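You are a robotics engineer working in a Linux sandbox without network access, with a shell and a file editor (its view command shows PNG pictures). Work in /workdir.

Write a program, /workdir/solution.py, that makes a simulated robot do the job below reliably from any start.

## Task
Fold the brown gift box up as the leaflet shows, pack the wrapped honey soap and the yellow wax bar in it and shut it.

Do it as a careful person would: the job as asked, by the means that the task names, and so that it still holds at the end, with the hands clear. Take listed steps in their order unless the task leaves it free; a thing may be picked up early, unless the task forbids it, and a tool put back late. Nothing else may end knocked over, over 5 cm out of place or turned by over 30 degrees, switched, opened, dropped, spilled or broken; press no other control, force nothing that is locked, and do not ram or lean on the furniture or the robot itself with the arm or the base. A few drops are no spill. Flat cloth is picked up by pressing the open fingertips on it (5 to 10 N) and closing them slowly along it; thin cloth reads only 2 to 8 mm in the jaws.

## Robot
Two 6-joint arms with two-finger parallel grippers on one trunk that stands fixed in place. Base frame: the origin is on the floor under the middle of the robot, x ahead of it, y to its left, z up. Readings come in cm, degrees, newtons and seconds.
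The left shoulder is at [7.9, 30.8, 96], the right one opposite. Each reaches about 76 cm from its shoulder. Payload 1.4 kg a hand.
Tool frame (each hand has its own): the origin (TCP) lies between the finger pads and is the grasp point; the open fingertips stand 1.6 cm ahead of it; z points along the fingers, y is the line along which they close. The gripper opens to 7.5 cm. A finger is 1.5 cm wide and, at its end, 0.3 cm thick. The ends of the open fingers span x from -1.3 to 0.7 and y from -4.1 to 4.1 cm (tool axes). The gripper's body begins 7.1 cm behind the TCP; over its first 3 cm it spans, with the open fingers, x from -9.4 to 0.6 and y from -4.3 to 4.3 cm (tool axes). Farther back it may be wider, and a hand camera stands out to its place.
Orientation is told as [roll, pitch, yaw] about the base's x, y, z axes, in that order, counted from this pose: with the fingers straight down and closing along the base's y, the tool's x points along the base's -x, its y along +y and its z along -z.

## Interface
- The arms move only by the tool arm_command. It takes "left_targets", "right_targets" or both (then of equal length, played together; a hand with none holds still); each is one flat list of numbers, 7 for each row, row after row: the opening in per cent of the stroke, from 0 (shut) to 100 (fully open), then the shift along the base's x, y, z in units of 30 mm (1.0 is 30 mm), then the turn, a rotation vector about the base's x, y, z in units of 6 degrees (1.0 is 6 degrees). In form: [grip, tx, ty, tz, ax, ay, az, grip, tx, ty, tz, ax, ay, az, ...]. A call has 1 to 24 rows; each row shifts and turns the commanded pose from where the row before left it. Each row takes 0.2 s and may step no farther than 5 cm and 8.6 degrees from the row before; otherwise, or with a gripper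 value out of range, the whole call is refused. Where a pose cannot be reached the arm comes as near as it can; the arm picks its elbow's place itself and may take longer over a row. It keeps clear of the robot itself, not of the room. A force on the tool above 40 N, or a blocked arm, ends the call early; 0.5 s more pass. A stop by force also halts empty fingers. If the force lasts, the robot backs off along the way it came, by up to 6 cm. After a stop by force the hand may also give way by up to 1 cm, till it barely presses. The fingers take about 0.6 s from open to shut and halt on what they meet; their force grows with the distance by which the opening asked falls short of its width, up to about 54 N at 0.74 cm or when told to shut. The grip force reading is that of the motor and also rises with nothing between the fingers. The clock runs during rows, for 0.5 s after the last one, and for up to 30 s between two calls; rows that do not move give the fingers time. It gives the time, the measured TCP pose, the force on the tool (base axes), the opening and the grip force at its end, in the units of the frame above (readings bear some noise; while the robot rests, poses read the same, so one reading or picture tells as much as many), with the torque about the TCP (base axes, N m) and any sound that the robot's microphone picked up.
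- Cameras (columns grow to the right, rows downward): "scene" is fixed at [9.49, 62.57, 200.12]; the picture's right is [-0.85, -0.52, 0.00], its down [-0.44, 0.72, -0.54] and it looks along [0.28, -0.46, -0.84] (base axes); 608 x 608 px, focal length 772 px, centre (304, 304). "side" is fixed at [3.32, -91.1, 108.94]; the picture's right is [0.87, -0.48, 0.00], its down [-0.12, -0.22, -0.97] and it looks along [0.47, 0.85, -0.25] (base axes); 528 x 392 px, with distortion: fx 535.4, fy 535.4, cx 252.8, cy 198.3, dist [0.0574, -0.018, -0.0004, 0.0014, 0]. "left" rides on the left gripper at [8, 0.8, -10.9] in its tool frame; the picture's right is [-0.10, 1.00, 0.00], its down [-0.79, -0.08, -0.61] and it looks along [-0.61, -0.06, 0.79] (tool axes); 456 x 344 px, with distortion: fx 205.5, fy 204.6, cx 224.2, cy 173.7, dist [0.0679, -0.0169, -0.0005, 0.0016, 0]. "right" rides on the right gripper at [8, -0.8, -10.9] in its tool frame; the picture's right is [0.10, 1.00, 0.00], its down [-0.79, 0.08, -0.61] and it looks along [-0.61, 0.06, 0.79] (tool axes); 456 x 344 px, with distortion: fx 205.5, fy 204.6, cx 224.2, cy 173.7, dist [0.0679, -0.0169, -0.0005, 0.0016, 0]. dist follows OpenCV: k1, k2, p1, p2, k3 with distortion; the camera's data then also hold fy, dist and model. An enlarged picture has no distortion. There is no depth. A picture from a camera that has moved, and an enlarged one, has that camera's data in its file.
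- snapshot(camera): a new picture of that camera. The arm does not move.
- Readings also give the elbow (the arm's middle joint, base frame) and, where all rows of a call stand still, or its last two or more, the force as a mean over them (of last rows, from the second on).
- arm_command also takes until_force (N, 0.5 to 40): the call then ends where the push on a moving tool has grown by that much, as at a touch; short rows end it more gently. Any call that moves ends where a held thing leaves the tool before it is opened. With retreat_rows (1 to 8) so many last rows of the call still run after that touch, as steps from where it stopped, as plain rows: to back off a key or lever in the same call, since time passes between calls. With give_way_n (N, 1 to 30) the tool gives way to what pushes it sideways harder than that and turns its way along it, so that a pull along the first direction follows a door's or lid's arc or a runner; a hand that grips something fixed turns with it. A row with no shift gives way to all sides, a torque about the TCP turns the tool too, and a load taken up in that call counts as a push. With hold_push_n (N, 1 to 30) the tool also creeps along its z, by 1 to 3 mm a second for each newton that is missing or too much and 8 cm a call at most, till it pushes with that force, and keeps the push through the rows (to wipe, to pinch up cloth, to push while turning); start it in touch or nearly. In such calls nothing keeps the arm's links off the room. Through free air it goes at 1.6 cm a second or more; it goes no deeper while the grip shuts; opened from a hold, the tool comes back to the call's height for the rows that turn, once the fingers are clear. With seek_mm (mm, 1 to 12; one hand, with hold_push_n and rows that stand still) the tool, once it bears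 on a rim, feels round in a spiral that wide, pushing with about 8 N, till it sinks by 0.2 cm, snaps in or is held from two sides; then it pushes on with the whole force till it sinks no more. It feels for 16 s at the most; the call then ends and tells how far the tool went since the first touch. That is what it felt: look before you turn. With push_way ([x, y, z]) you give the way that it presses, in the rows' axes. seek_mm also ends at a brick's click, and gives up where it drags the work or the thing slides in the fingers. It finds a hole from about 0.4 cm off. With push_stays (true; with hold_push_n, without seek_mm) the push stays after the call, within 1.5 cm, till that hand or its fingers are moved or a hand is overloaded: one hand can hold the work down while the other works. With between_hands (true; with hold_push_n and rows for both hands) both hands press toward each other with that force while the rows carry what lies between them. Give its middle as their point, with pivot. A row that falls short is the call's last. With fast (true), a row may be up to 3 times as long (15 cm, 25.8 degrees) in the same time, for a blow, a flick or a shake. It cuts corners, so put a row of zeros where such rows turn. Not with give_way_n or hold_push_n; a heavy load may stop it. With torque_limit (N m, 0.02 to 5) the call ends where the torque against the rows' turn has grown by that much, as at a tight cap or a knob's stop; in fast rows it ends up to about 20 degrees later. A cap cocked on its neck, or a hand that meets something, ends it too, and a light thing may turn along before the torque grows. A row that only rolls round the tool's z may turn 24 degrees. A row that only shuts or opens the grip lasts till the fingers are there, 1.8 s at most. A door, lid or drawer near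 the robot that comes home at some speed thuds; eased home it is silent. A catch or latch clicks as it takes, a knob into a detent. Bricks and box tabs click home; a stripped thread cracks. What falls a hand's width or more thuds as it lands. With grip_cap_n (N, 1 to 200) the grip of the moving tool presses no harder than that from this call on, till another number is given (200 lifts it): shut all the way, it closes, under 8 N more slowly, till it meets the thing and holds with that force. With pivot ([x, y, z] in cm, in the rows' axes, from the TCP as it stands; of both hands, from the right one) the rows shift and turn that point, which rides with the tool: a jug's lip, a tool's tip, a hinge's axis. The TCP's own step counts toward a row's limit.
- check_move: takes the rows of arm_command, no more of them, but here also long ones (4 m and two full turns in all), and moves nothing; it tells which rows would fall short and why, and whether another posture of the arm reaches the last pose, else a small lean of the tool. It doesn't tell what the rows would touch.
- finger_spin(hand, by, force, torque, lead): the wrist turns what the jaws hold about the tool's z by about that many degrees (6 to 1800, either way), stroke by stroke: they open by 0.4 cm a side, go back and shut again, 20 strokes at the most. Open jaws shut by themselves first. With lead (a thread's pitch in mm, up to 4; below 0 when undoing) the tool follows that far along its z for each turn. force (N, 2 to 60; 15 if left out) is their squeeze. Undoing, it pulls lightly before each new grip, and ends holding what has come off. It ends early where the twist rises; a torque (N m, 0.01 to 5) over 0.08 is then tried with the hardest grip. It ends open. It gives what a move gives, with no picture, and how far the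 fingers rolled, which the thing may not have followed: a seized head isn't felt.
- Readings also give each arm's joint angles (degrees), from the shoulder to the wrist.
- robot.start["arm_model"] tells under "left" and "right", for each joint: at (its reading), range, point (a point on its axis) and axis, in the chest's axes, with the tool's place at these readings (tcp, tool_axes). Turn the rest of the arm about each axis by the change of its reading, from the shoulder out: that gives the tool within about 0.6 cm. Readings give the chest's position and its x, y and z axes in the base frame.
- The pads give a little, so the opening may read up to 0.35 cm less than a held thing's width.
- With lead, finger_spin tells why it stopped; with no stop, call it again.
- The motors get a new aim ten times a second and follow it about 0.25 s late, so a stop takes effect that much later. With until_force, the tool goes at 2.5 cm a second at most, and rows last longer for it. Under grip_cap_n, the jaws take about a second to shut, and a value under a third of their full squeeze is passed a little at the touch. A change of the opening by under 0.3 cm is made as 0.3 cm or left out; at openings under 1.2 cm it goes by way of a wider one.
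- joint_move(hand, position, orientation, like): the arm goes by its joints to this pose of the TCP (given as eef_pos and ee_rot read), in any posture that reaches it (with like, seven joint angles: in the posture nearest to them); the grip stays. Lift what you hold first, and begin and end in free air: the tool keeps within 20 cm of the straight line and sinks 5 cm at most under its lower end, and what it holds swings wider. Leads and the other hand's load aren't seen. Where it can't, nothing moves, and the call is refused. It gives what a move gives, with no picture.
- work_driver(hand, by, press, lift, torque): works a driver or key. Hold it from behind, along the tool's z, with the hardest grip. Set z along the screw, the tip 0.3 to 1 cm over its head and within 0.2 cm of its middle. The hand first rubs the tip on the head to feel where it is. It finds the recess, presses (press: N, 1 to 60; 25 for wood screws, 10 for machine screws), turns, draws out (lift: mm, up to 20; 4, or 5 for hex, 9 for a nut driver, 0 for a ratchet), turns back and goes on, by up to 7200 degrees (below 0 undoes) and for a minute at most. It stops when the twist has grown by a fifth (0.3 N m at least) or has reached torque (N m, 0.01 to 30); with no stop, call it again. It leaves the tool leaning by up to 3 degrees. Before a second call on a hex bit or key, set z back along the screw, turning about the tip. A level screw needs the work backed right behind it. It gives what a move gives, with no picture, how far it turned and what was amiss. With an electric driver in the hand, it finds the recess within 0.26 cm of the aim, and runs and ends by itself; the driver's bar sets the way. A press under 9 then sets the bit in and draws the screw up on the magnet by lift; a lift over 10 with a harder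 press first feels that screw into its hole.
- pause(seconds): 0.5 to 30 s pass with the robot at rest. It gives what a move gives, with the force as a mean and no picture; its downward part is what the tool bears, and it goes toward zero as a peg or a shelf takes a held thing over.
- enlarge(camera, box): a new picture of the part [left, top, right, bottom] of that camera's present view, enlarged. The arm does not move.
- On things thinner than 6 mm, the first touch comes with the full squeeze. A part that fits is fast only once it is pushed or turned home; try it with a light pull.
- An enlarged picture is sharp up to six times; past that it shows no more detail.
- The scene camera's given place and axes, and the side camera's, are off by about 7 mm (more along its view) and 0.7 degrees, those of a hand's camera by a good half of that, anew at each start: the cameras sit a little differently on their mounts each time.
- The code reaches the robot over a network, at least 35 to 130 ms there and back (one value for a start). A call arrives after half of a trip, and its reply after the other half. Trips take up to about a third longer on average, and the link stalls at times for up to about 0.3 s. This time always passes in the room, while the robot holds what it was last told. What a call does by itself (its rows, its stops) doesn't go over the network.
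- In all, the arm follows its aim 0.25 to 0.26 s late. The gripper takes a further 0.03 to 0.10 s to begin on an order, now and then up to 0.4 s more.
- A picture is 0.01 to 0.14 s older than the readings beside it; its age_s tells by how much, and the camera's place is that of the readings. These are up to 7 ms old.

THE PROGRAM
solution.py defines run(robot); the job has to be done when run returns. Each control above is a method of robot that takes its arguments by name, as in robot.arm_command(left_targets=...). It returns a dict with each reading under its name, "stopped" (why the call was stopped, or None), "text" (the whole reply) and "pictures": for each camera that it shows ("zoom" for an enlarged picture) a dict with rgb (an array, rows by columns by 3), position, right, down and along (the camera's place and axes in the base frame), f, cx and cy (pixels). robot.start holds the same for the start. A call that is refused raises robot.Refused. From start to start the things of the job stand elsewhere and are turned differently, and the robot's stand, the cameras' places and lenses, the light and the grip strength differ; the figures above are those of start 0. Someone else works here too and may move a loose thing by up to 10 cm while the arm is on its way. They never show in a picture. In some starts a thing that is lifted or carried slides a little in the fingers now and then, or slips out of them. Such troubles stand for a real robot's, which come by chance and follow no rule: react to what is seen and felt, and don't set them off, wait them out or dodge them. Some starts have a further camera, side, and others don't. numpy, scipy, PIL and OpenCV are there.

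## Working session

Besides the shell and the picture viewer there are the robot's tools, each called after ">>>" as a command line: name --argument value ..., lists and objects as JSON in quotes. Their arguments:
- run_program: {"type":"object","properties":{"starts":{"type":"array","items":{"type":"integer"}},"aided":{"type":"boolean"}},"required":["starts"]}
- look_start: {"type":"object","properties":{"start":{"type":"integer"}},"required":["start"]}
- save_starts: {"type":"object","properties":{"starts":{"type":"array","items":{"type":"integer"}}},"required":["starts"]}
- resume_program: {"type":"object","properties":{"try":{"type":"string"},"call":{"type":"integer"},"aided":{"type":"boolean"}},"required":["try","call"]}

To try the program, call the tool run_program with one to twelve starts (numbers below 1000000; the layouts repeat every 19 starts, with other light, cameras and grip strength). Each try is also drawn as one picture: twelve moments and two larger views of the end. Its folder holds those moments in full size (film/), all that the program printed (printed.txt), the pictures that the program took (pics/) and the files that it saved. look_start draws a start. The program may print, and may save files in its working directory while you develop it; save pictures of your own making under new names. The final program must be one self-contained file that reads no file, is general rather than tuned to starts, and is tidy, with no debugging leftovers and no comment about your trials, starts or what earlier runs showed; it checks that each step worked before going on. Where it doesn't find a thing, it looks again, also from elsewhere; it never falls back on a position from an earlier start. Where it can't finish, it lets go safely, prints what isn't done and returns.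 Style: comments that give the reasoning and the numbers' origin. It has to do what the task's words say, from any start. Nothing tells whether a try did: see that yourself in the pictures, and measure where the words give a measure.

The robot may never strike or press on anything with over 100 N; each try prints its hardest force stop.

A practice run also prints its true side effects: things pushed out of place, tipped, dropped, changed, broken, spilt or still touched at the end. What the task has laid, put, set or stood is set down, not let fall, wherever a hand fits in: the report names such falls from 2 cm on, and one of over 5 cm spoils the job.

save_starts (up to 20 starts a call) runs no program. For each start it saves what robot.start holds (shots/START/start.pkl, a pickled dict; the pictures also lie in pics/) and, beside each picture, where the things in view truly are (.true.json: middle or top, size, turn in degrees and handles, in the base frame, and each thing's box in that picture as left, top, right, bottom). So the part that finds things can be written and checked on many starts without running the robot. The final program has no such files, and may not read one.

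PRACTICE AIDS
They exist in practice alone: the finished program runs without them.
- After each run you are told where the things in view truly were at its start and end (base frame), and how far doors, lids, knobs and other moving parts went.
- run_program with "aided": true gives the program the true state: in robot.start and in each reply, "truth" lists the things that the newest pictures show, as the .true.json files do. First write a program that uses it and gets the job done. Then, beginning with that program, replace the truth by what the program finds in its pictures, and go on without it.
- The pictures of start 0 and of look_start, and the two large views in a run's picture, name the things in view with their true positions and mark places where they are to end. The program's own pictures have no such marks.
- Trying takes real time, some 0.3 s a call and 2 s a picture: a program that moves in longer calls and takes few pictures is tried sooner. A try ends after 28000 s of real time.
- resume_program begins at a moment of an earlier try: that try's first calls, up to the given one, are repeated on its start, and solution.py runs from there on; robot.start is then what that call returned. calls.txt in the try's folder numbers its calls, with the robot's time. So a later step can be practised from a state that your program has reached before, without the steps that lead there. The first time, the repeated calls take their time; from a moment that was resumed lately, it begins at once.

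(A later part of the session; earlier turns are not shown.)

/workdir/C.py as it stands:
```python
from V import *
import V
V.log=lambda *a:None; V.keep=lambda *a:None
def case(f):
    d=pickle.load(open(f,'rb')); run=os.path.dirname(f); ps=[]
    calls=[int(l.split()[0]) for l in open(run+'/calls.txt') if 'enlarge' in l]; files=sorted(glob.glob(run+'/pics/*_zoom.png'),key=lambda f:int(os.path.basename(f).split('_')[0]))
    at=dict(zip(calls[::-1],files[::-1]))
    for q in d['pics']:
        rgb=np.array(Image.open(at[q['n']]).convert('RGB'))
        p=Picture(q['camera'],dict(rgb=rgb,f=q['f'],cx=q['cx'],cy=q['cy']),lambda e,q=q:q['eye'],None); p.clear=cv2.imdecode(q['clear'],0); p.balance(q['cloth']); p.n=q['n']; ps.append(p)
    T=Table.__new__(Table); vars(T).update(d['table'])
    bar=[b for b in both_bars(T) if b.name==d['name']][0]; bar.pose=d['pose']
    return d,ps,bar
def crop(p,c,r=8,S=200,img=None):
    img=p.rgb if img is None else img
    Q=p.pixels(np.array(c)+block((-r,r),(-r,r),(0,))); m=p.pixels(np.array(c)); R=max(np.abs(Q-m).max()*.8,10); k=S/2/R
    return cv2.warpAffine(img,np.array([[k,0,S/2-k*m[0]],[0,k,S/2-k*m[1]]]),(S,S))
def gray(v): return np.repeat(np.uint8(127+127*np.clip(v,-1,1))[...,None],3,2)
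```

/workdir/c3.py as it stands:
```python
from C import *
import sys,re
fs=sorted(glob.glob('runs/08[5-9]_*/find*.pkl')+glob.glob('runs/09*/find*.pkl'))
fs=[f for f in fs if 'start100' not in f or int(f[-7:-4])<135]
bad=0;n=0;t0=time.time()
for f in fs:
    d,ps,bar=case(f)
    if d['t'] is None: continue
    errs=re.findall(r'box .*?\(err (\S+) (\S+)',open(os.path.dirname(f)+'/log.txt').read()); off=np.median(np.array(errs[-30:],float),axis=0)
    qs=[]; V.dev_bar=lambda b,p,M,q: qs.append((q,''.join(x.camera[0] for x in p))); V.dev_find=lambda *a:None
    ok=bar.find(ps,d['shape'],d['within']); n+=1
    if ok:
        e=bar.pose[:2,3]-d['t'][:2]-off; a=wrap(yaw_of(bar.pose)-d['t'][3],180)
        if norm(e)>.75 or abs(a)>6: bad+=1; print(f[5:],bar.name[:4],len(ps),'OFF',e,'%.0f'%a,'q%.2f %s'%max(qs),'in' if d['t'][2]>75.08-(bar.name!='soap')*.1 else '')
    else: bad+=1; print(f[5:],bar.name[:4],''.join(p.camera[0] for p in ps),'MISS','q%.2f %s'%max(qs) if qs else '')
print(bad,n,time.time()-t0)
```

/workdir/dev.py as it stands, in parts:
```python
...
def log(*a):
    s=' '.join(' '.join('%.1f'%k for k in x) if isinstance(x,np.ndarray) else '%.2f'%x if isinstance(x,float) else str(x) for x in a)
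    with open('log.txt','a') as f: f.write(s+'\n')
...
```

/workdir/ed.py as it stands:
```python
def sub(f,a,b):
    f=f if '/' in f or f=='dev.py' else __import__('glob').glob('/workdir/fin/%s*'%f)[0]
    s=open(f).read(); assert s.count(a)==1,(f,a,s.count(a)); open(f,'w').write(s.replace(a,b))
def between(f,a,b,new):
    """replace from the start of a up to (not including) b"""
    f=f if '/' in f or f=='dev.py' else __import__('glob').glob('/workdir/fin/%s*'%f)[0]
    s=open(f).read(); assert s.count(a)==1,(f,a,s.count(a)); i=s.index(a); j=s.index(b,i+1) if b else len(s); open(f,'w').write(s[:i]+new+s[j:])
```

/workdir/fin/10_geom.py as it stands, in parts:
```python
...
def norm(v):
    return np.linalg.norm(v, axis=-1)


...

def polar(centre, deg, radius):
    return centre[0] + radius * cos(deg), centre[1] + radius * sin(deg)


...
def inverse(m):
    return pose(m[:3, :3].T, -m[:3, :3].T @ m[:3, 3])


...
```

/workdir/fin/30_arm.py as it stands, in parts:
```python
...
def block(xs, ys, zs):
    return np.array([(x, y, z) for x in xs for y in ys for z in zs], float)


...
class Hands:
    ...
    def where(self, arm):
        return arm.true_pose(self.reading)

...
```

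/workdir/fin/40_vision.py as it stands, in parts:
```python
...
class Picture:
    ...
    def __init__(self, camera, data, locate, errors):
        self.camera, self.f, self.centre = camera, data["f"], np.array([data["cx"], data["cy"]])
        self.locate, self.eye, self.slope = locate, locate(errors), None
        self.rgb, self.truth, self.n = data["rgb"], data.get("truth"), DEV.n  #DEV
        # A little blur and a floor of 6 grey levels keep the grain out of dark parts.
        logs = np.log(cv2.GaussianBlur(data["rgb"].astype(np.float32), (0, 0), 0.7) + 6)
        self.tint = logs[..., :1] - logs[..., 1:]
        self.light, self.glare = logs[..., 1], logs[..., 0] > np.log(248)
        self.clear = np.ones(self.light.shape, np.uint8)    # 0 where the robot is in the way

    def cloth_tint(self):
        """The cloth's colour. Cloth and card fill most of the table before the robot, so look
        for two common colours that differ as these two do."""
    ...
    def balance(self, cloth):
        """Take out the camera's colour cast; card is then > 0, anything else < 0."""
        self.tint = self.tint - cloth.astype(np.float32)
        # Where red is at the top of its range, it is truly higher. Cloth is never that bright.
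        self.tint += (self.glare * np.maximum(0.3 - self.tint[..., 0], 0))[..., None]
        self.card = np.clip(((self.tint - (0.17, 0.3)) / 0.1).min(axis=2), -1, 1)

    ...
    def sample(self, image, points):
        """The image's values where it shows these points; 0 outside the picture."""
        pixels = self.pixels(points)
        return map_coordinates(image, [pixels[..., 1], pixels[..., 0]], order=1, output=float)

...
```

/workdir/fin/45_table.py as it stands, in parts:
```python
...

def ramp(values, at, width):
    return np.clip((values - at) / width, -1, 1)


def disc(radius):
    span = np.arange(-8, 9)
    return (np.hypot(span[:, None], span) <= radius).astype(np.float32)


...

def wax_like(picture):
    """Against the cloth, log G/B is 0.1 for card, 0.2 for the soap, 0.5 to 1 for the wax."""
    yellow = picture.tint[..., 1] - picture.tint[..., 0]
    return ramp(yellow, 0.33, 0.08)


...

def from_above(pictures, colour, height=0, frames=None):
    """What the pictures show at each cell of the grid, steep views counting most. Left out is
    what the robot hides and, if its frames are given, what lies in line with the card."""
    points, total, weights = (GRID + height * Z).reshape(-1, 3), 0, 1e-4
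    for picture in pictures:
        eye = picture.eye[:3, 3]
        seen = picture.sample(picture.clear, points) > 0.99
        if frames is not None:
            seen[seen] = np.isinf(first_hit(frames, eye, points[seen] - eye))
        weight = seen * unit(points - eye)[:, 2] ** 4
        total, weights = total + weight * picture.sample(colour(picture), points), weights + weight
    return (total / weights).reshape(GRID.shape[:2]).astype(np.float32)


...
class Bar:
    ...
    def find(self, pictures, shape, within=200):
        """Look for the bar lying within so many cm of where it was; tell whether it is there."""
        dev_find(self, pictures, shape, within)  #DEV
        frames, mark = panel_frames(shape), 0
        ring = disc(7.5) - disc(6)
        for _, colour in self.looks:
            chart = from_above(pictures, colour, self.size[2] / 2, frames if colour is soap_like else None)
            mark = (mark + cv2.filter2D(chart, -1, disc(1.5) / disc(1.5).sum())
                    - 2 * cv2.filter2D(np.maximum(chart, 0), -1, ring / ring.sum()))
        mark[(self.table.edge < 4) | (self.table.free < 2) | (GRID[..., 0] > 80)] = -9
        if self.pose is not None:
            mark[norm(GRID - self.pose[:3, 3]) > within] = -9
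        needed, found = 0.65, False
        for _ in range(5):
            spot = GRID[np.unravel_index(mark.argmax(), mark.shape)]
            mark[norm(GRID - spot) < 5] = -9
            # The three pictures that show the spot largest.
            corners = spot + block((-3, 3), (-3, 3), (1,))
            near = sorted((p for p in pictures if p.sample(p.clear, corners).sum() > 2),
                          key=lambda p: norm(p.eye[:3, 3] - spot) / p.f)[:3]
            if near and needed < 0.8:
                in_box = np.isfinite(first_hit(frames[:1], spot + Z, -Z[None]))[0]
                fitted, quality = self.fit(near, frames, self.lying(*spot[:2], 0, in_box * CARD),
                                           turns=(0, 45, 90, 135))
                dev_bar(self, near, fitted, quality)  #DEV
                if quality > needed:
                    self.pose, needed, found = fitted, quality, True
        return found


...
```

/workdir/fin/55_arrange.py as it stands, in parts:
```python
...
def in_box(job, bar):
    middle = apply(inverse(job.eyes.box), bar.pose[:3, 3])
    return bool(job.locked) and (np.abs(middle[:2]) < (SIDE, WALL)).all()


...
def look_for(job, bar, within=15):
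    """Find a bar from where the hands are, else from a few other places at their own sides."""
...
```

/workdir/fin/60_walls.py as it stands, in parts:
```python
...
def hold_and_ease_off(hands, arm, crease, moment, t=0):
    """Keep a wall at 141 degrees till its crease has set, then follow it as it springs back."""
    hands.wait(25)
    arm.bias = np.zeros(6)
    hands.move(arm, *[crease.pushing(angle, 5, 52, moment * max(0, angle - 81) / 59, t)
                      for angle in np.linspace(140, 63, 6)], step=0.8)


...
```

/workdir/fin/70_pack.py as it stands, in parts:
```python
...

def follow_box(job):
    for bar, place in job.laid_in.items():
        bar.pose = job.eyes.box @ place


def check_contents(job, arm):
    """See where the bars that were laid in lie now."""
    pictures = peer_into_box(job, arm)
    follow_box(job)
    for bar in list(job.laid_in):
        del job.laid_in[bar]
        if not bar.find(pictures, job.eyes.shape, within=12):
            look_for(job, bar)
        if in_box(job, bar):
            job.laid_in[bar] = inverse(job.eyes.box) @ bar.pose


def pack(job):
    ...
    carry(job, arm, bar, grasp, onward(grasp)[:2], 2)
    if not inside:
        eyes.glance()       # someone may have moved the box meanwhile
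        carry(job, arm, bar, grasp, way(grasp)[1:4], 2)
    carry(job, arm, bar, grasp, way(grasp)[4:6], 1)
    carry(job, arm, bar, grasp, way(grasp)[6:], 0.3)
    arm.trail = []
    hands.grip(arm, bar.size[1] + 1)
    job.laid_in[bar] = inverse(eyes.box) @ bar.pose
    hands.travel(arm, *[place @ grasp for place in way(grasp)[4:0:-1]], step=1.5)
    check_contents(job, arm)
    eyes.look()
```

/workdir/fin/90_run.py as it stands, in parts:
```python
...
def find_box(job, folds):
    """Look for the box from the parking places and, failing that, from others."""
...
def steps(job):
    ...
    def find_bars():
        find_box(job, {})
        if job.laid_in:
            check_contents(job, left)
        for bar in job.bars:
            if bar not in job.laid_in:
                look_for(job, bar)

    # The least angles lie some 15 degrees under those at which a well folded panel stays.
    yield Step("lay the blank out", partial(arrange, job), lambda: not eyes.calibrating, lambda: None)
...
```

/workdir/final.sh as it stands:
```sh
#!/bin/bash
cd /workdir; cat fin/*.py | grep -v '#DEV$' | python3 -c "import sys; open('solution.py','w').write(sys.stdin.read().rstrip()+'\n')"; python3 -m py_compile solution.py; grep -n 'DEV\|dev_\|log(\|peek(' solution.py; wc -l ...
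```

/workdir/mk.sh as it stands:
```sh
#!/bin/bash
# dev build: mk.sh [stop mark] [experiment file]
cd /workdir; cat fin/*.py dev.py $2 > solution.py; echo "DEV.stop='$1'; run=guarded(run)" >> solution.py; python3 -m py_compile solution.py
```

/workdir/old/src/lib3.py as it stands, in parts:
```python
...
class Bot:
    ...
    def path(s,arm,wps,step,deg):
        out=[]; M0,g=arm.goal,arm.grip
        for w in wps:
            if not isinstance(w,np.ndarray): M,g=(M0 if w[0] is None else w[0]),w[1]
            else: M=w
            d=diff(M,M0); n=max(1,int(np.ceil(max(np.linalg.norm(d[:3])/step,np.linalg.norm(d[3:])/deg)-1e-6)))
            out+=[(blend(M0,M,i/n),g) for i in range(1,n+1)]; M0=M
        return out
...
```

```bash
cd /workdir && cat > /tmp/e6.py <<'E'
import sys; sys.path.insert(0,'/workdir')
from ed import *
sub('40',"""        self.light, self.glare = logs[..., 1], logs[..., 0] > np.log(248)
""","""        self.light, self.glare = logs[..., 1], logs[..., 0] > np.log(248)
        # In glare the wax and the soap's wrapper both fade to cream: log G/B is 0.26 or more
        # for these, and less than 0.2 for white paper.
        self.cream = np.where(self.glare, ramp(logs[..., 1] - logs[..., 2], 0.23, 0.04), -1)
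""")
between('45','def ramp(','def disc(','')
sub('10','def polar(','''def ramp(values, at, width):
    """A soft threshold: -1 well under it, 1 well over it."""
    return np.clip((values - at) / width, -1, 1)


def polar(''')
sub('40',"self.card = np.clip(((self.tint - (0.17, 0.3)) / 0.1).min(axis=2), -1, 1)","self.card = ramp(self.tint, (0.17, 0.3), 0.1).min(axis=2)")
between('45','def wax_like(','def from_above(','''def yellow(picture):
    """Against the cloth, log G/B is 0.1 for card, 0.2 for the soap, 0.5 to 1 for the wax."""
    return ramp(picture.tint[..., 1] - picture.tint[..., 0], 0.33, 0.08)


def wax_like(picture):
    return np.maximum(yellow(picture), np.minimum(picture.cream, 0.5))


def soap_like(picture):
    """Anything redder than sunlit cloth, but for the wax; the card looks like this too."""
    return np.minimum(ramp(picture.tint[..., 0], 0.135, 0.05), -yellow(picture))


def band_like(picture):
    """The soap's white paper band: redder than cloth, less yellow than card, not dark."""
    return np.minimum.reduce([soap_like(picture), ramp(picture.light, 4.3, 0.2), -picture.cream,
                              ramp(picture.tint[..., 0] - picture.tint[..., 1], -0.05, 0.04)])


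''')
sub('45','''            # The three pictures that show the spot largest.
            corners = spot + block((-3, 3), (-3, 3), (1,))
            near = sorted((p for p in pictures if p.sample(p.clear, corners).sum() > 2),
                          key=lambda p: norm(p.eye[:3, 3] - spot) / p.f)[:3]
''','''            # The three pictures that show the spot best: unhidden, and large.
            shown = {p: p.sample(p.clear, spot + block((-3, 0, 3), (-3, 0, 3), (1,))).mean() for p in pictures}
            near = sorted((p for p in pictures if shown[p] > 0.3),
                          key=lambda p: (shown[p] < 0.7, norm(p.eye[:3, 3] - spot) / p.f))[:3]
''')
E
python3 /tmp/e6.py; python3 c3.py
```

```text
085_start100/find043.pkl wax  1 OFF [-0.36 -0.42] 6 q0.81 s 
085_start100/find104.pkl soap 1 OFF [0.6 0.5] 0 q0.85 l 
085_start100/find124.pkl wax  1 OFF [-0.37 -0.32] 6 q0.81 s 
085_start214/find092.pkl soap 1 OFF [0.6  0.45] 0 q0.83 l 
085_start214/find124.pkl wax  r MISS q0.00 r
085_start214/find130.pkl wax  r MISS q0.00 r
085_start214/find133.pkl wax  1 OFF [-0.25  0.91] -3 q0.88 s in
085_start214/find135.pkl wax  r MISS q0.00 r
085_start218/find113.pkl wax  3 OFF [-0.23 -0.31] -7 q0.88 srl in
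9 114 35.62932348251343
```

```bash
cd /workdir && cat > /tmp/e7.py <<'E'
import sys; sys.path.insert(0,'/workdir')
from ed import *
sub('90','''        find_box(job, {})
        if job.laid_in:
            check_contents(job, left)
        for bar in job.bars:
            if bar not in job.laid_in:
                look_for(job, bar)
''','''        find_box(job, {})
        for bar in job.bars:
            if bar not in job.laid_in:
                look_for(job, bar)
                note_if_inside(job, bar)
        if job.laid_in:
            check_contents(job, left)
''')
sub('70','''        if in_box(job, bar):
            job.laid_in[bar] = inverse(job.eyes.box) @ bar.pose
''','''        note_if_inside(job, bar)
''')
sub('70','''def follow_box(job):''','''def note_if_inside(job, bar):
    if in_box(job, bar):
        job.laid_in[bar] = inverse(job.eyes.box) @ bar.pose


def follow_box(job):''')
sub('70','''    job.laid_in[bar] = inverse(eyes.box) @ bar.pose
    hands.travel''','''    note_if_inside(job, bar)
    hands.travel''')
sub('60','Keep a wall at 141 degrees till','Keep a wall folded over till')
E
python3 /tmp/e7.py; python3 - <<'E'
import glob,re,numpy as np,os
for d in sorted(glob.glob('/workdir/runs/0[6-8]*')):
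    if not os.path.exists(d+'/log.txt'): continue
    T={}
    for l in open(d+'/log.txt'):
        m=re.match(r'bar\d+ c(\d+) (\w+) .*at (\S+) (\S+) \S+ \S+ \(err (\S+) (\S+)',l)
        if m:
            p=np.round([float(m[3])-float(m[5]),float(m[4])-float(m[6])],0); L=T.setdefault(m[2],[])
            if not L or np.abs(L[-1][1]-p).max()>1.5: L.append((m[1],p))
    odd={k:[(c,*p.tolist()) for c,p in v] for k,v in T.items() if any(not(abs(p[0]-40)<2.5 and abs(abs(p[1])-39)<2.5) and not (abs(p[0]-38)<3 and abs(p[1])<6) for c,p in v[1:])}
    if odd: print(d[-16:],odd)
E
ls runs/085_start214 | grep -v 'jpg\|pkl\|key'; cat runs/085_start214/printed.txt
```

```text
/runs/067_start0 {'soap': [('51', 69.0, 17.0), ('57', 59.0, 19.0), ('73', 40.0, 39.0)]}
/runs/068_start0 {'soap': [('51', 69.0, 17.0), ('57', 60.0, 22.0), ('73', 40.0, 39.0)]}
/runs/068_start6 {'soap': [('51', 51.0, 29.0), ('64', 57.0, 32.0), ('79', 40.0, 39.0)], 'wax': [('51', 60.0, -11.0), ('87', 53.0, -18.0), ('103', 40.0, -39.0)]}
runs/070_start11 {'wax': [('51', 35.0, -20.0), ('71', 33.0, -22.0), ('81', 31.0, -28.0), ('96', 40.0, -40.0)]}
/runs/071_start5 {'soap': [('51', 55.0, 22.0), ('54', 53.0, 25.0), ('57', 52.0, 28.0), ('72', 39.0, 39.0)]}
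/runs/075_start1 {'soap': [('435', 40.0, 38.0), ('447', 36.0, 21.0), ('454', 38.0, 2.0), ('504', 40.0, 2.0)], 'wax': [('473', 40.0, -39.0), ('485', 36.0, -22.0), ('492', 37.0, -4.0), ('504', 40.0, -4.0)]}
uns/076_start101 {'soap': [('51', 51.0, 29.0), ('72', 40.0, 39.0), ('505', 39.0, 1.0), ('542', 40.0, 6.0)], 'wax': [('51', 60.0, -11.0), ('80', 53.0, -19.0), ('102', 40.0, -38.0), ('542', 41.0, 0.0)]}
uns/076_start102 {'soap': [('51', 45.0, 25.0), ('72', 39.0, 39.0), ('481', 40.0, 1.0), ('815', 37.0, -11.0)], 'wax': [('51', 42.0, -31.0), ('94', 40.0, -38.0), ('549', 39.0, 5.0), ('623', 40.0, 3.0), ('679', 42.0, 2.0), ('791', 39.0, 4.0), ('815', 35.0, -6.0)]}
uns/085_start212 {'wax': [('51', 59.0, -39.0), ('78', 50.0, -36.0), ('99', 40.0, -39.0), ('533', 39.0, -3.0)]}
uns/085_start214 {'wax': [('51', 43.0, -32.0), ('92', 40.0, -38.0), ('587', 38.0, -2.0), ('664', 41.0, -2.0), ('743', 37.0, -4.0)]}
uns/085_start218 {'wax': [('51', 29.0, -22.0), ('85', 27.0, -16.0), ('106', 40.0, -39.0), ('545', 40.0, -3.0)]}
calls.txt
film
film.png
log.txt
pics
printed.txt
solution.py
Trying to pack the soap and the wax bar: the move was stopped: stopped in row 4 (right hand): the force on the tool passed its limit at 40 N (the readings are from after the stop); the commanded pose is now the measured one.
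The box is folded, packed and shut.
```

```bash
cd /workdir && ./final.sh | tail -1
```

```text
2353 solution.py
```

>>> run_program --starts '[300,301]' --aided false

```text
start 300: the program ran to its end; ended at 1162 s after 641 calls; force stops 0; side effects: none; picture: runs/088_start300/film.png
truly, at the start (base frame, cm): brown gift box middle [33.4, -0.6, 74.1], turned -14.0 degrees; wrapped honey soap middle [45.7, 46.3, 75.0], turned 114.0 degrees; brown gift box inside top [33.5, -0.2, 74.3], turned -14.0 degrees; yellow wax bar middle [31.9, -22.1, 74.8], turned -24.0 degrees; brown gift box front wall middle [31.4, -8.9, 74.1], turned to 0.0 degrees (shut 90.0, open 0.0); brown gift box lid middle [37.3, 15.9, 74.1], turned to -0.0 degrees (shut 90.0, open 0.0); brown gift box tuck flap middle [39.2, 23.7, 74.1], turned to -0.0 degrees (shut 90.0, open 0.0); brown gift box left lid wing middle [27.1, 18.3, 74.1], turned to 0.0 degrees (shut 90.0, open 0.0); brown gift box right front ear middle [42.5, -11.4, 74.1], turned to -0.0 degrees (shut 90.0, open 0.0); brown gift box back wall middle [35.4, 7.7, 74.1], turned to -0.0 degrees (shut 90.0, open 0.0); brown gift box left front ear middle [20.3, -6.1, 74.1], turned to -0.0 degrees (shut 90.0, open 0.0); brown gift box left back ear middle [24.3, 10.2, 74.1], turned to 0.0 degrees (shut 90.0, open 0.0); brown gift box right lid wing middle [47.6, 13.4, 74.1], turned to 0.0 degrees (shut 90.0, open 0.0); brown gift box right outer wall middle [45.5, -3.5, 74.1], turned to -0.0 degrees (shut 90.0, open 0.0); brown gift box left outer wall middle [21.2, 2.3, 74.1], turned to -0.0 degrees (shut 90.0, open 0.0); brown gift box right back ear middle [46.4, 4.9, 74.1], turned to 0.0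 degrees (shut 90.0, open 0.0)
truly, at the end (base frame, cm): brown gift box middle [37.2, 0.8, 74.1], turned -88.0 degrees; wrapped honey soap middle [38.1, 3.5, 75.3], turned 180.0 degrees; brown gift box inside top [37.6, 0.8, 74.3], turned -88.0 degrees; yellow wax bar middle [38.1, -2.8, 75.1], turned 2.0 degrees; brown gift box left wall top middle [36.8, 9.8, 80.5], turned to 82.0 degrees (shut 90.0, open 0.0); brown gift box right wall top middle [37.5, -8.2, 80.5], turned to 82.6 degrees (shut 90.0, open 0.0); brown gift box left outer wall middle [36.8, 10.1, 77.3], turned to 89.6 degrees (shut 90.0, open 0.0); brown gift box right outer wall middle [37.5, -8.6, 77.3], turned to 89.6 degrees (shut 90.0, open 0.0); brown gift box right front ear middle [34.4, -8.3, 77.2], turned to 89.5 degrees (shut 90.0, open 0.0); brown gift box left front ear middle [33.8, 9.7, 77.2], turned to 89.5 degrees (shut 90.0, open 0.0); brown gift box left inner wall middle [36.9, 9.4, 77.4], turned to 97.3 degrees (shut 90.0, open 0.0); brown gift box right inner wall middle [37.5, -7.8, 77.4], turned to 96.7 degrees (shut 90.0, open 0.0); brown gift box left back ear middle [39.8, 9.9, 77.1], turned to 89.5 degrees (shut 90.0, open 0.0); brown gift box right back ear middle [40.4, -8.1, 77.1], turned to 89.5 degrees (shut 90.0, open 0.0); brown gift box left lid wing middle [37.0, 8.5, 77.9], turned to 101.3 degrees (shut 90.0, open 0.0); brown gift box right lid wing middle [37.6, -6.9, 77.9], turned to 101.4 degrees (shut 90.0, open 0.0)
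truly, parts that move: brown gift box front wall turns from 90 (shut) to 0 (open) degrees: 0 at the start, 0 to 139.1 on the way, 89.2 at the end; brown gift box lid turns from 90 (shut) to 0 (open) degrees: -0 at the start, -4.9 to 91.4 on the way, 91.4 at the end; brown gift box tuck flap turns from 90 (shut) to 0 (open) degrees: -0 at the start, -0 to 115.2 on the way, 88.2 at the end; brown gift box left lid wing turns from 90 (shut) to 0 (open) degrees: 0 at the start, 0 to 169.1 on the way, 101.3 at the end; brown gift box right front ear turns from 90 (shut) to 0 (open) degrees: -0 at the start, -8.6 to 147 on the way, 89.5 at the end; brown gift box back wall turns from 90 (shut) to 0 (open) degrees: -0 at the start, -0.1 to 144.8 on the way, 91.1 at the end; brown gift box left front ear turns from 90 (shut) to 0 (open) degrees: -0 at the start, -8.6 to 148.3 on the way, 89.5 at the end; brown gift box left back ear turns from 90 (shut) to 0 (open) degrees: 0 at the start, -23.3 to 141.4 on the way, 89.5 at the end
The box is folded, packed and shut.

start 301: the program ran to its end; ended at 1150 s after 664 calls; force stops 0; side effects: none; picture: runs/088_start301/film.png
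truly, at the start (base frame, cm): brown gift box middle [42.6, -4.9, 74.1], turned -51.0 degrees; wrapped honey soap middle [24.4, 34.5, 75.0], turned -150.0 degrees; brown gift box inside top [42.9, -4.6, 74.3], turned -51.0 degrees; yellow wax bar middle [35.3, -30.1, 74.8], turned 12.0 degrees; brown gift box left inner wall middle [30.4, 10.2, 74.1], turned to 0.0 degrees (shut 90.0, open 0.0); brown gift box left wall top middle [32.6, 7.6, 74.1], turned to 0.0 degrees (shut 90.0, open 0.0); brown gift box left outer wall middle [34.8, 4.9, 74.1], turned to -0.0 degrees (shut 90.0, open 0.0); brown gift box left back ear middle [42.0, 9.2, 74.1], turned to 0.0 degrees (shut 90.0, open 0.0); brown gift box left front ear middle [28.9, -1.3, 74.1], turned to -0.0 degrees (shut 90.0, open 0.0); brown gift box left lid wing middle [49.2, 13.9, 74.1], turned to 0.0 degrees (shut 90.0, open 0.0); brown gift box back wall middle [49.3, 0.5, 74.1], turned to -0.0 degrees (shut 90.0, open 0.0); brown gift box front wall middle [36.0, -10.2, 74.1], turned to 0.0 degrees (shut 90.0, open 0.0); brown gift box lid middle [55.8, 5.7, 74.1], turned to -0.0 degrees (shut 90.0, open 0.0); brown gift box tuck flap middle [62.1, 10.8, 74.1], turned to -0.0 degrees (shut 90.0, open 0.0); brown gift box right back ear middle [56.3, -8.5, 74.1], turned to 0.0 degrees (shut 90.0, open 0.0); brown gift box right outer wall middle [50.4, -14.6, 74.1], turned to -0.0 degrees (shut 90.0, open 0.0)
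truly, at the end (base frame, cm): brown gift box middle [37.5, 0.8, 74.1], turned -88.0 degrees; wrapped honey soap middle [38.0, 3.3, 75.3], turned 180.0 degrees; brown gift box inside top [37.9, 0.8, 74.3], turned -88.0 degrees; yellow wax bar middle [38.0, -2.6, 75.1], turned 1.0 degrees; brown gift box left wall top middle [37.2, 9.8, 80.5], turned to 81.8 degrees (shut 90.0, open 0.0); brown gift box left outer wall middle [37.2, 10.1, 77.3], turned to 89.6 degrees (shut 90.0, open 0.0); brown gift box right wall top middle [37.8, -8.2, 80.5], turned to 80.9 degrees (shut 90.0, open 0.0); brown gift box left front ear middle [34.2, 9.7, 77.2], turned to 89.5 degrees (shut 90.0, open 0.0); brown gift box left inner wall middle [37.2, 9.4, 77.5], turned to 97.5 degrees (shut 90.0, open 0.0); brown gift box left back ear middle [40.2, 9.9, 77.1], turned to 89.5 degrees (shut 90.0, open 0.0); brown gift box left lid wing middle [37.4, 8.5, 78.0], turned to 102.8 degrees (shut 90.0, open 0.0); brown gift box right outer wall middle [37.8, -8.5, 77.3], turned to 89.6 degrees (shut 90.0, open 0.0); brown gift box right front ear middle [34.7, -8.3, 77.2], turned to 89.5 degrees (shut 90.0, open 0.0); brown gift box right inner wall middle [37.8, -7.8, 77.5], turned to 98.3 degrees (shut 90.0, open 0.0); brown gift box right back ear middle [40.7, -8.1, 77.1], turned to 89.5 degrees (shut 90.0, open 0.0); brown gift box right lid wing middle [37.8, -6.9, 78.0], turned to 102.4 degrees (shut 90.0, open 0.0)
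truly, parts that move: brown gift box left inner wall turns from 90 (shut) to 0 (open) degrees: 0 at the start, 0 to 108.3 on the way, 97.5 at the end; brown gift box left wall top turns from 90 (shut) to 0 (open) degrees: 0 at the start, -0.1 to 99.3 on the way, 81.8 at the end; brown gift box left outer wall turns from 90 (shut) to 0 (open) degrees: -0 at the start, -0 to 90.4 on the way, 89.6 at the end; brown gift box left back ear turns from 90 (shut) to 0 (open) degrees: 0 at the start, -25.6 to 143.5 on the way, 89.5 at the end; brown gift box left front ear turns from 90 (shut) to 0 (open) degrees: -0 at the start, -8.5 to 147.6 on the way, 89.5 at the end; brown gift box left lid wing turns from 90 (shut) to 0 (open) degrees: 0 at the start, 0 to 171.5 on the way, 102.8 at the end; brown gift box back wall turns from 90 (shut) to 0 (open) degrees: -0 at the start, -0.1 to 145.7 on the way, 91.2 at the end; brown gift box front wall turns from 90 (shut) to 0 (open) degrees: 0 at the start, 0 to 139.1 on the way, 89.2 at the end
The box is folded, packed and shut.
```

View /workdir/runs/088_start300/film.png

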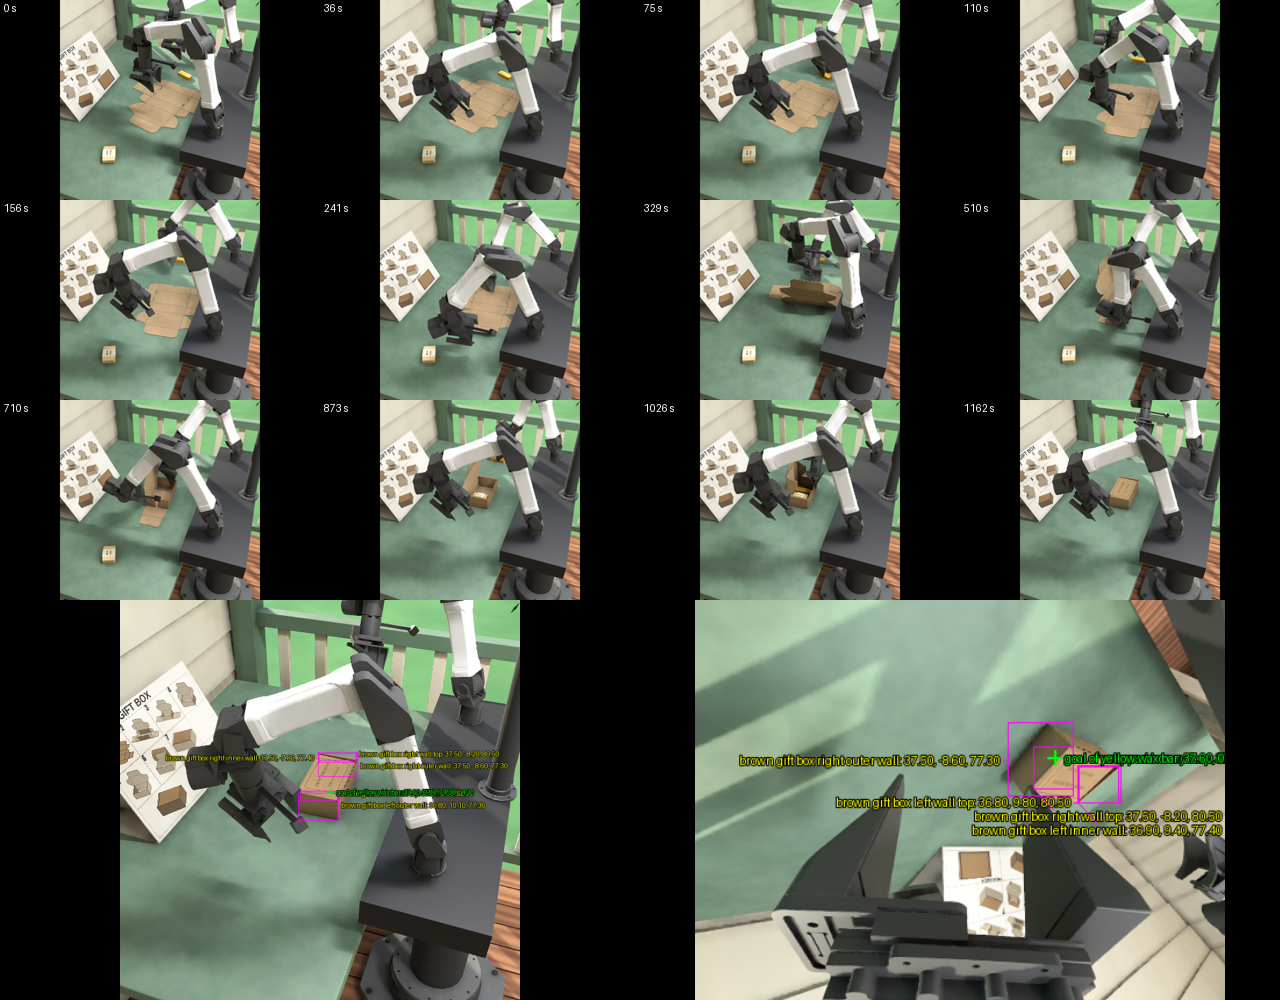

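```bash
cd /workdir && cp solution.py old/solution_088.py
```

```text
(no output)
```

```bash
cd /workdir; ./mk.sh
```

```text
(no output)
```

>>> run_program --starts '[302,303,304,305,306,307,308,309,310,311]' --aided true

```text
start 302: the program ran to its end; ended at 770 s after 687 calls; force stops 0; side effects: none; picture: runs/089_start302/film.png
truly, at the start (base frame, cm): brown gift box middle [42.2, -5.4, 74.1], turned -156.0 degrees; wrapped honey soap middle [45.5, 31.0, 75.0], turned 53.0 degrees; brown gift box inside top [42.4, -5.7, 74.3], turned -156.0 degrees; yellow wax bar middle [37.3, -38.2, 74.8], turned -165.0 degrees; brown gift box front wall middle [38.7, 2.4, 74.1], turned to 0.0 degrees (shut 90.0, open 0.0); brown gift box right front ear middle [28.4, -2.4, 74.1], turned to -0.0 degrees (shut 90.0, open 0.0); brown gift box right wall top middle [27.7, -12.0, 74.1], turned to -0.0 degrees (shut 90.0, open 0.0); brown gift box right outer wall middle [30.8, -10.5, 74.1], turned to -0.0 degrees (shut 90.0, open 0.0); brown gift box right inner wall middle [24.5, -13.4, 74.1], turned to -0.0 degrees (shut 90.0, open 0.0); brown gift box right back ear middle [35.3, -17.7, 74.1], turned to 0.0 degrees (shut 90.0, open 0.0); brown gift box left front ear middle [49.1, 7.0, 74.1], turned to -0.0 degrees (shut 90.0, open 0.0); brown gift box right lid wing middle [39.6, -25.2, 74.1], turned to 0.0 degrees (shut 90.0, open 0.0); brown gift box back wall middle [45.8, -13.2, 74.1], turned to -0.0 degrees (shut 90.0, open 0.0); brown gift box left outer wall middle [53.6, -0.2, 74.1], turned to -0.0 degrees (shut 90.0, open 0.0); brown gift box lid middle [49.2, -20.8, 74.1], turned to -0.0 degrees (shut 90.0, open 0.0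); brown gift box left wall top middle [56.8, 1.2, 74.1], turned to 0.0 degrees (shut 90.0, open 0.0)
truly, at the end (base frame, cm): brown gift box middle [36.9, 4.4, 74.2], turned -173.0 degrees; wrapped honey soap middle [42.5, 38.7, 75.0], turned 1.0 degrees; brown gift box inside top [36.9, 4.0, 74.3], turned -173.0 degrees; yellow wax bar middle [37.3, -38.2, 74.8], turned -165.0 degrees; brown gift box tuck flap middle [40.1, -20.4, 74.2], turned to 0.0 degrees (shut 90.0, open 0.0); brown gift box right lid wing middle [28.6, -13.8, 74.2], turned to 0.1 degrees (shut 90.0, open 0.0); brown gift box front wall middle [35.8, 12.9, 74.2], turned to 0.0 degrees (shut 90.0, open 0.0); brown gift box lid middle [39.1, -12.4, 74.2], turned to -0.0 degrees (shut 90.0, open 0.0); brown gift box left front ear middle [47.1, 14.2, 74.2], turned to 0.1 degrees (shut 90.0, open 0.0); brown gift box right front ear middle [24.5, 11.3, 74.2], turned to 0.3 degrees (shut 90.0, open 0.0); brown gift box left lid wing middle [49.5, -11.1, 74.2], turned to 0.2 degrees (shut 90.0, open 0.0); brown gift box right back ear middle [26.7, -5.4, 74.2], turned to 0.2 degrees (shut 90.0, open 0.0); brown gift box back wall middle [38.0, -4.1, 74.2], turned to -0.0 degrees (shut 90.0, open 0.0); brown gift box left outer wall middle [49.3, 6.0, 74.2], turned to 0.0 degrees (shut 90.0, open 0.0); brown gift box right outer wall middle [24.5, 2.8, 74.1], turned to -0.2 degrees (shut 90.0, open 0.0); brown gift box left wall top middle [52.8, 6.4, 74.2], turned to 0.0 degrees (shut 90.0, open 0.0)
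truly, parts that move: brown gift box front wall turns from 90 (shut) to 0 (open) degrees: 0 at the start, 0 to 0 on the way, 0 at the end; brown gift box right front ear turns from 90 (shut) to 0 (open) degrees: -0 at the start, -0 to 0.3 on the way, 0.3 at the end; brown gift box right wall top turns from 90 (shut) to 0 (open) degrees: -0 at the start, -0.2 to -0 on the way, -0.2 at the end; brown gift box right outer wall turns from 90 (shut) to 0 (open) degrees: -0 at the start, -0.2 to -0 on the way, -0.2 at the end; brown gift box right inner wall turns from 90 (shut) to 0 (open) degrees: -0 at the start, -0.1 to -0 on the way, -0.1 at the end; brown gift box right back ear turns from 90 (shut) to 0 (open) degrees: 0 at the start, 0 to 0.2 on the way, 0.2 at the end; brown gift box left front ear turns from 90 (shut) to 0 (open) degrees: -0 at the start, -0.1 to 0.1 on the way, 0.1 at the end; brown gift box right lid wing turns from 90 (shut) to 0 (open) degrees: 0 at the start, 0 to 0.1 on the way, 0.1 at the end
Trying to lay the blank out: the blank does not follow the fingers.
Trying to lay the blank out: the wax bar was not found.
Trying to lay the blank out: the wax bar was not found.
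Trying to lay the blank out: the wax bar was not found.
Trying to lay the blank out: the wax bar was not found.
Trying to lay the blank out: the wax bar was not found.
Trying to lay the blank out: the wax bar was not found.
Not done: could not lay the blank out; the steps after that were left undone.

start 303: the program ran to its end; ended at 1130 s after 658 calls; force stops 0; side effects: none; picture: runs/089_start303/film.png
truly, at the start (base frame, cm): brown gift box middle [31.5, 3.9, 74.1], turned -142.0 degrees; wrapped honey soap middle [26.1, 34.9, 75.0], turned -174.0 degrees; brown gift box inside top [31.7, 3.6, 74.3], turned -142.0 degrees; yellow wax bar middle [26.7, -25.9, 74.8], turned 35.0 degrees; brown gift box right back ear middle [27.6, -9.7, 74.1], turned to 0.0 degrees (shut 90.0, open 0.0); brown gift box left front ear middle [35.4, 17.5, 74.1], turned to -0.0 degrees (shut 90.0, open 0.0); brown gift box back wall middle [36.7, -2.9, 74.1], turned to -0.0 degrees (shut 90.0, open 0.0); brown gift box right lid wing middle [33.5, -16.0, 74.1], turned to 0.0 degrees (shut 90.0, open 0.0); brown gift box lid middle [41.8, -9.5, 74.1], turned to -0.0 degrees (shut 90.0, open 0.0); brown gift box right outer wall middle [21.6, -3.7, 74.1], turned to -0.0 degrees (shut 90.0, open 0.0); brown gift box front wall middle [26.3, 10.6, 74.1], turned to 0.0 degrees (shut 90.0, open 0.0); brown gift box right wall top middle [18.8, -5.9, 74.1], turned to 0.0 degrees (shut 90.0, open 0.0); brown gift box left outer wall middle [41.4, 11.5, 74.1], turned to -0.0 degrees (shut 90.0, open 0.0); brown gift box left wall top middle [44.1, 13.6, 74.1], turned to 0.0 degrees (shut 90.0, open 0.0); brown gift box left inner wall middle [46.9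, 15.7, 74.1], turned to 0.0 degrees (shut 90.0, open 0.0); brown gift box right inner wall middle [16.1, -8.0, 74.1], turned to 0.0 degrees (shut 90.0, open 0.0)
truly, at the end (base frame, cm): brown gift box middle [37.3, 0.9, 74.1], turned -90.0 degrees; wrapped honey soap middle [37.9, 3.7, 75.3], turned 178.0 degrees; brown gift box inside top [37.7, 0.9, 74.3], turned -90.0 degrees; yellow wax bar middle [37.8, -2.3, 75.1], turned 1.0 degrees; brown gift box left wall top middle [37.3, 9.9, 80.5], turned to 82.4 degrees (shut 90.0, open 0.0); brown gift box left outer wall middle [37.3, 10.3, 77.3], turned to 89.6 degrees (shut 90.0, open 0.0); brown gift box left front ear middle [34.3, 9.9, 77.2], turned to 89.5 degrees (shut 90.0, open 0.0); brown gift box left inner wall middle [37.3, 9.6, 77.4], turned to 96.9 degrees (shut 90.0, open 0.0); brown gift box right wall top middle [37.4, -8.1, 80.5], turned to 83.1 degrees (shut 90.0, open 0.0); brown gift box left back ear middle [40.3, 9.9, 77.1], turned to 89.5 degrees (shut 90.0, open 0.0); brown gift box left lid wing middle [37.4, 8.8, 77.9], turned to 98.1 degrees (shut 90.0, open 0.0); brown gift box right outer wall middle [37.4, -8.4, 77.3], turned to 89.6 degrees (shut 90.0, open 0.0); brown gift box right back ear middle [40.3, -8.1, 77.1], turned to 89.5 degrees (shut 90.0, open 0.0); brown gift box right lid wing middle [37.5, -6.8, 78.0], turned to 102.2 degrees (shut 90.0, open 0.0); brown gift box lid middle [37.4, 0.9, 80.2], turned to 91.3 degrees (shut 90.0, open 0.0); brown gift box front wall middle [31.9, 0.9, 77.3], turned to 89.2 degrees (shut 90.0, open 0.0)
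truly, parts that move: brown gift box right back ear turns from 90 (shut) to 0 (open) degrees: 0 at the start, -23.2 to 139.5 on the way, 89.5 at the end; brown gift box left front ear turns from 90 (shut) to 0 (open) degrees: -0 at the start, -9.9 to 146.6 on the way, 89.5 at the end; brown gift box back wall turns from 90 (shut) to 0 (open) degrees: -0 at the start, -0.1 to 144.8 on the way, 91.2 at the end; brown gift box right lid wing turns from 90 (shut) to 0 (open) degrees: 0 at the start, 0 to 170.9 on the way, 102.2 at the end; brown gift box lid turns from 90 (shut) to 0 (open) degrees: -0 at the start, -5.1 to 91.3 on the way, 91.3 at the end; brown gift box right outer wall turns from 90 (shut) to 0 (open) degrees: -0 at the start, -0 to 90.4 on the way, 89.6 at the end; brown gift box front wall turns from 90 (shut) to 0 (open) degrees: 0 at the start, 0 to 139.7 on the way, 89.2 at the end; brown gift box right wall top turns from 90 (shut) to 0 (open) degrees: 0 at the start, 0 to 98.9 on the way, 83.1 at the end
The box is folded, packed and shut.

start 304: the program ran to its end; ended at 1240 s after 714 calls; force stops 0; side effects: none; picture: runs/089_start304/film.png
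truly, at the start (base frame, cm): brown gift box middle [43.5, -10.7, 74.1], turned -52.0 degrees; wrapped honey soap middle [69.2, 17.1, 75.0], turned -170.0 degrees; brown gift box inside top [43.8, -10.4, 74.3], turned -52.0 degrees; yellow wax bar middle [55.1, -43.3, 74.8], turned -160.0 degrees; brown gift box right front ear middle [43.8, -24.8, 74.1], turned to -0.0 degrees (shut 90.0, open 0.0)
truly, at the end (base frame, cm): brown gift box middle [36.4, 1.0, 74.1], turned -88.0 degrees; wrapped honey soap middle [37.1, 3.6, 75.3], turned -179.0 degrees; brown gift box inside top [36.8, 1.0, 74.3], turned -88.0 degrees; yellow wax bar middle [37.5, -2.6, 75.1], turned -179.0 degrees; brown gift box left wall top middle [36.1, 10.0, 80.5], turned to 80.9 degrees (shut 90.0, open 0.0); brown gift box right wall top middle [36.8, -8.0, 80.5], turned to 82.5 degrees (shut 90.0, open 0.0); brown gift box left outer wall middle [36.1, 10.3, 77.3], turned to 89.6 degrees (shut 90.0, open 0.0); brown gift box left front ear middle [33.1, 9.9, 77.2], turned to 89.5 degrees (shut 90.0, open 0.0); brown gift box left inner wall middle [36.1, 9.6, 77.5], turned to 98.4 degrees (shut 90.0, open 0.0); brown gift box left back ear middle [39.1, 10.1, 77.1], turned to 89.5 degrees (shut 90.0, open 0.0); brown gift box right outer wall middle [36.8, -8.4, 77.3], turned to 89.6 degrees (shut 90.0, open 0.0); brown gift box right front ear middle [33.7, -8.2, 77.2], turned to 89.5 degrees (shut 90.0, open 0.0); brown gift box left lid wing middle [36.3, 8.8, 77.9], turned to 99.7 degrees (shut 90.0, open 0.0); brown gift box right inner wall middle [36.8, -7.7, 77.4], turned to 96.8 degrees (shut 90.0, open 0.0); brown gift box right back ear middle [39.7, -7.9, 77.1], turned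 to 89.5 degrees (shut 90.0, open 0.0); brown gift box right lid wing middle [36.8, -6.8, 77.9], turned to 101.6 degrees (shut 90.0, open 0.0)
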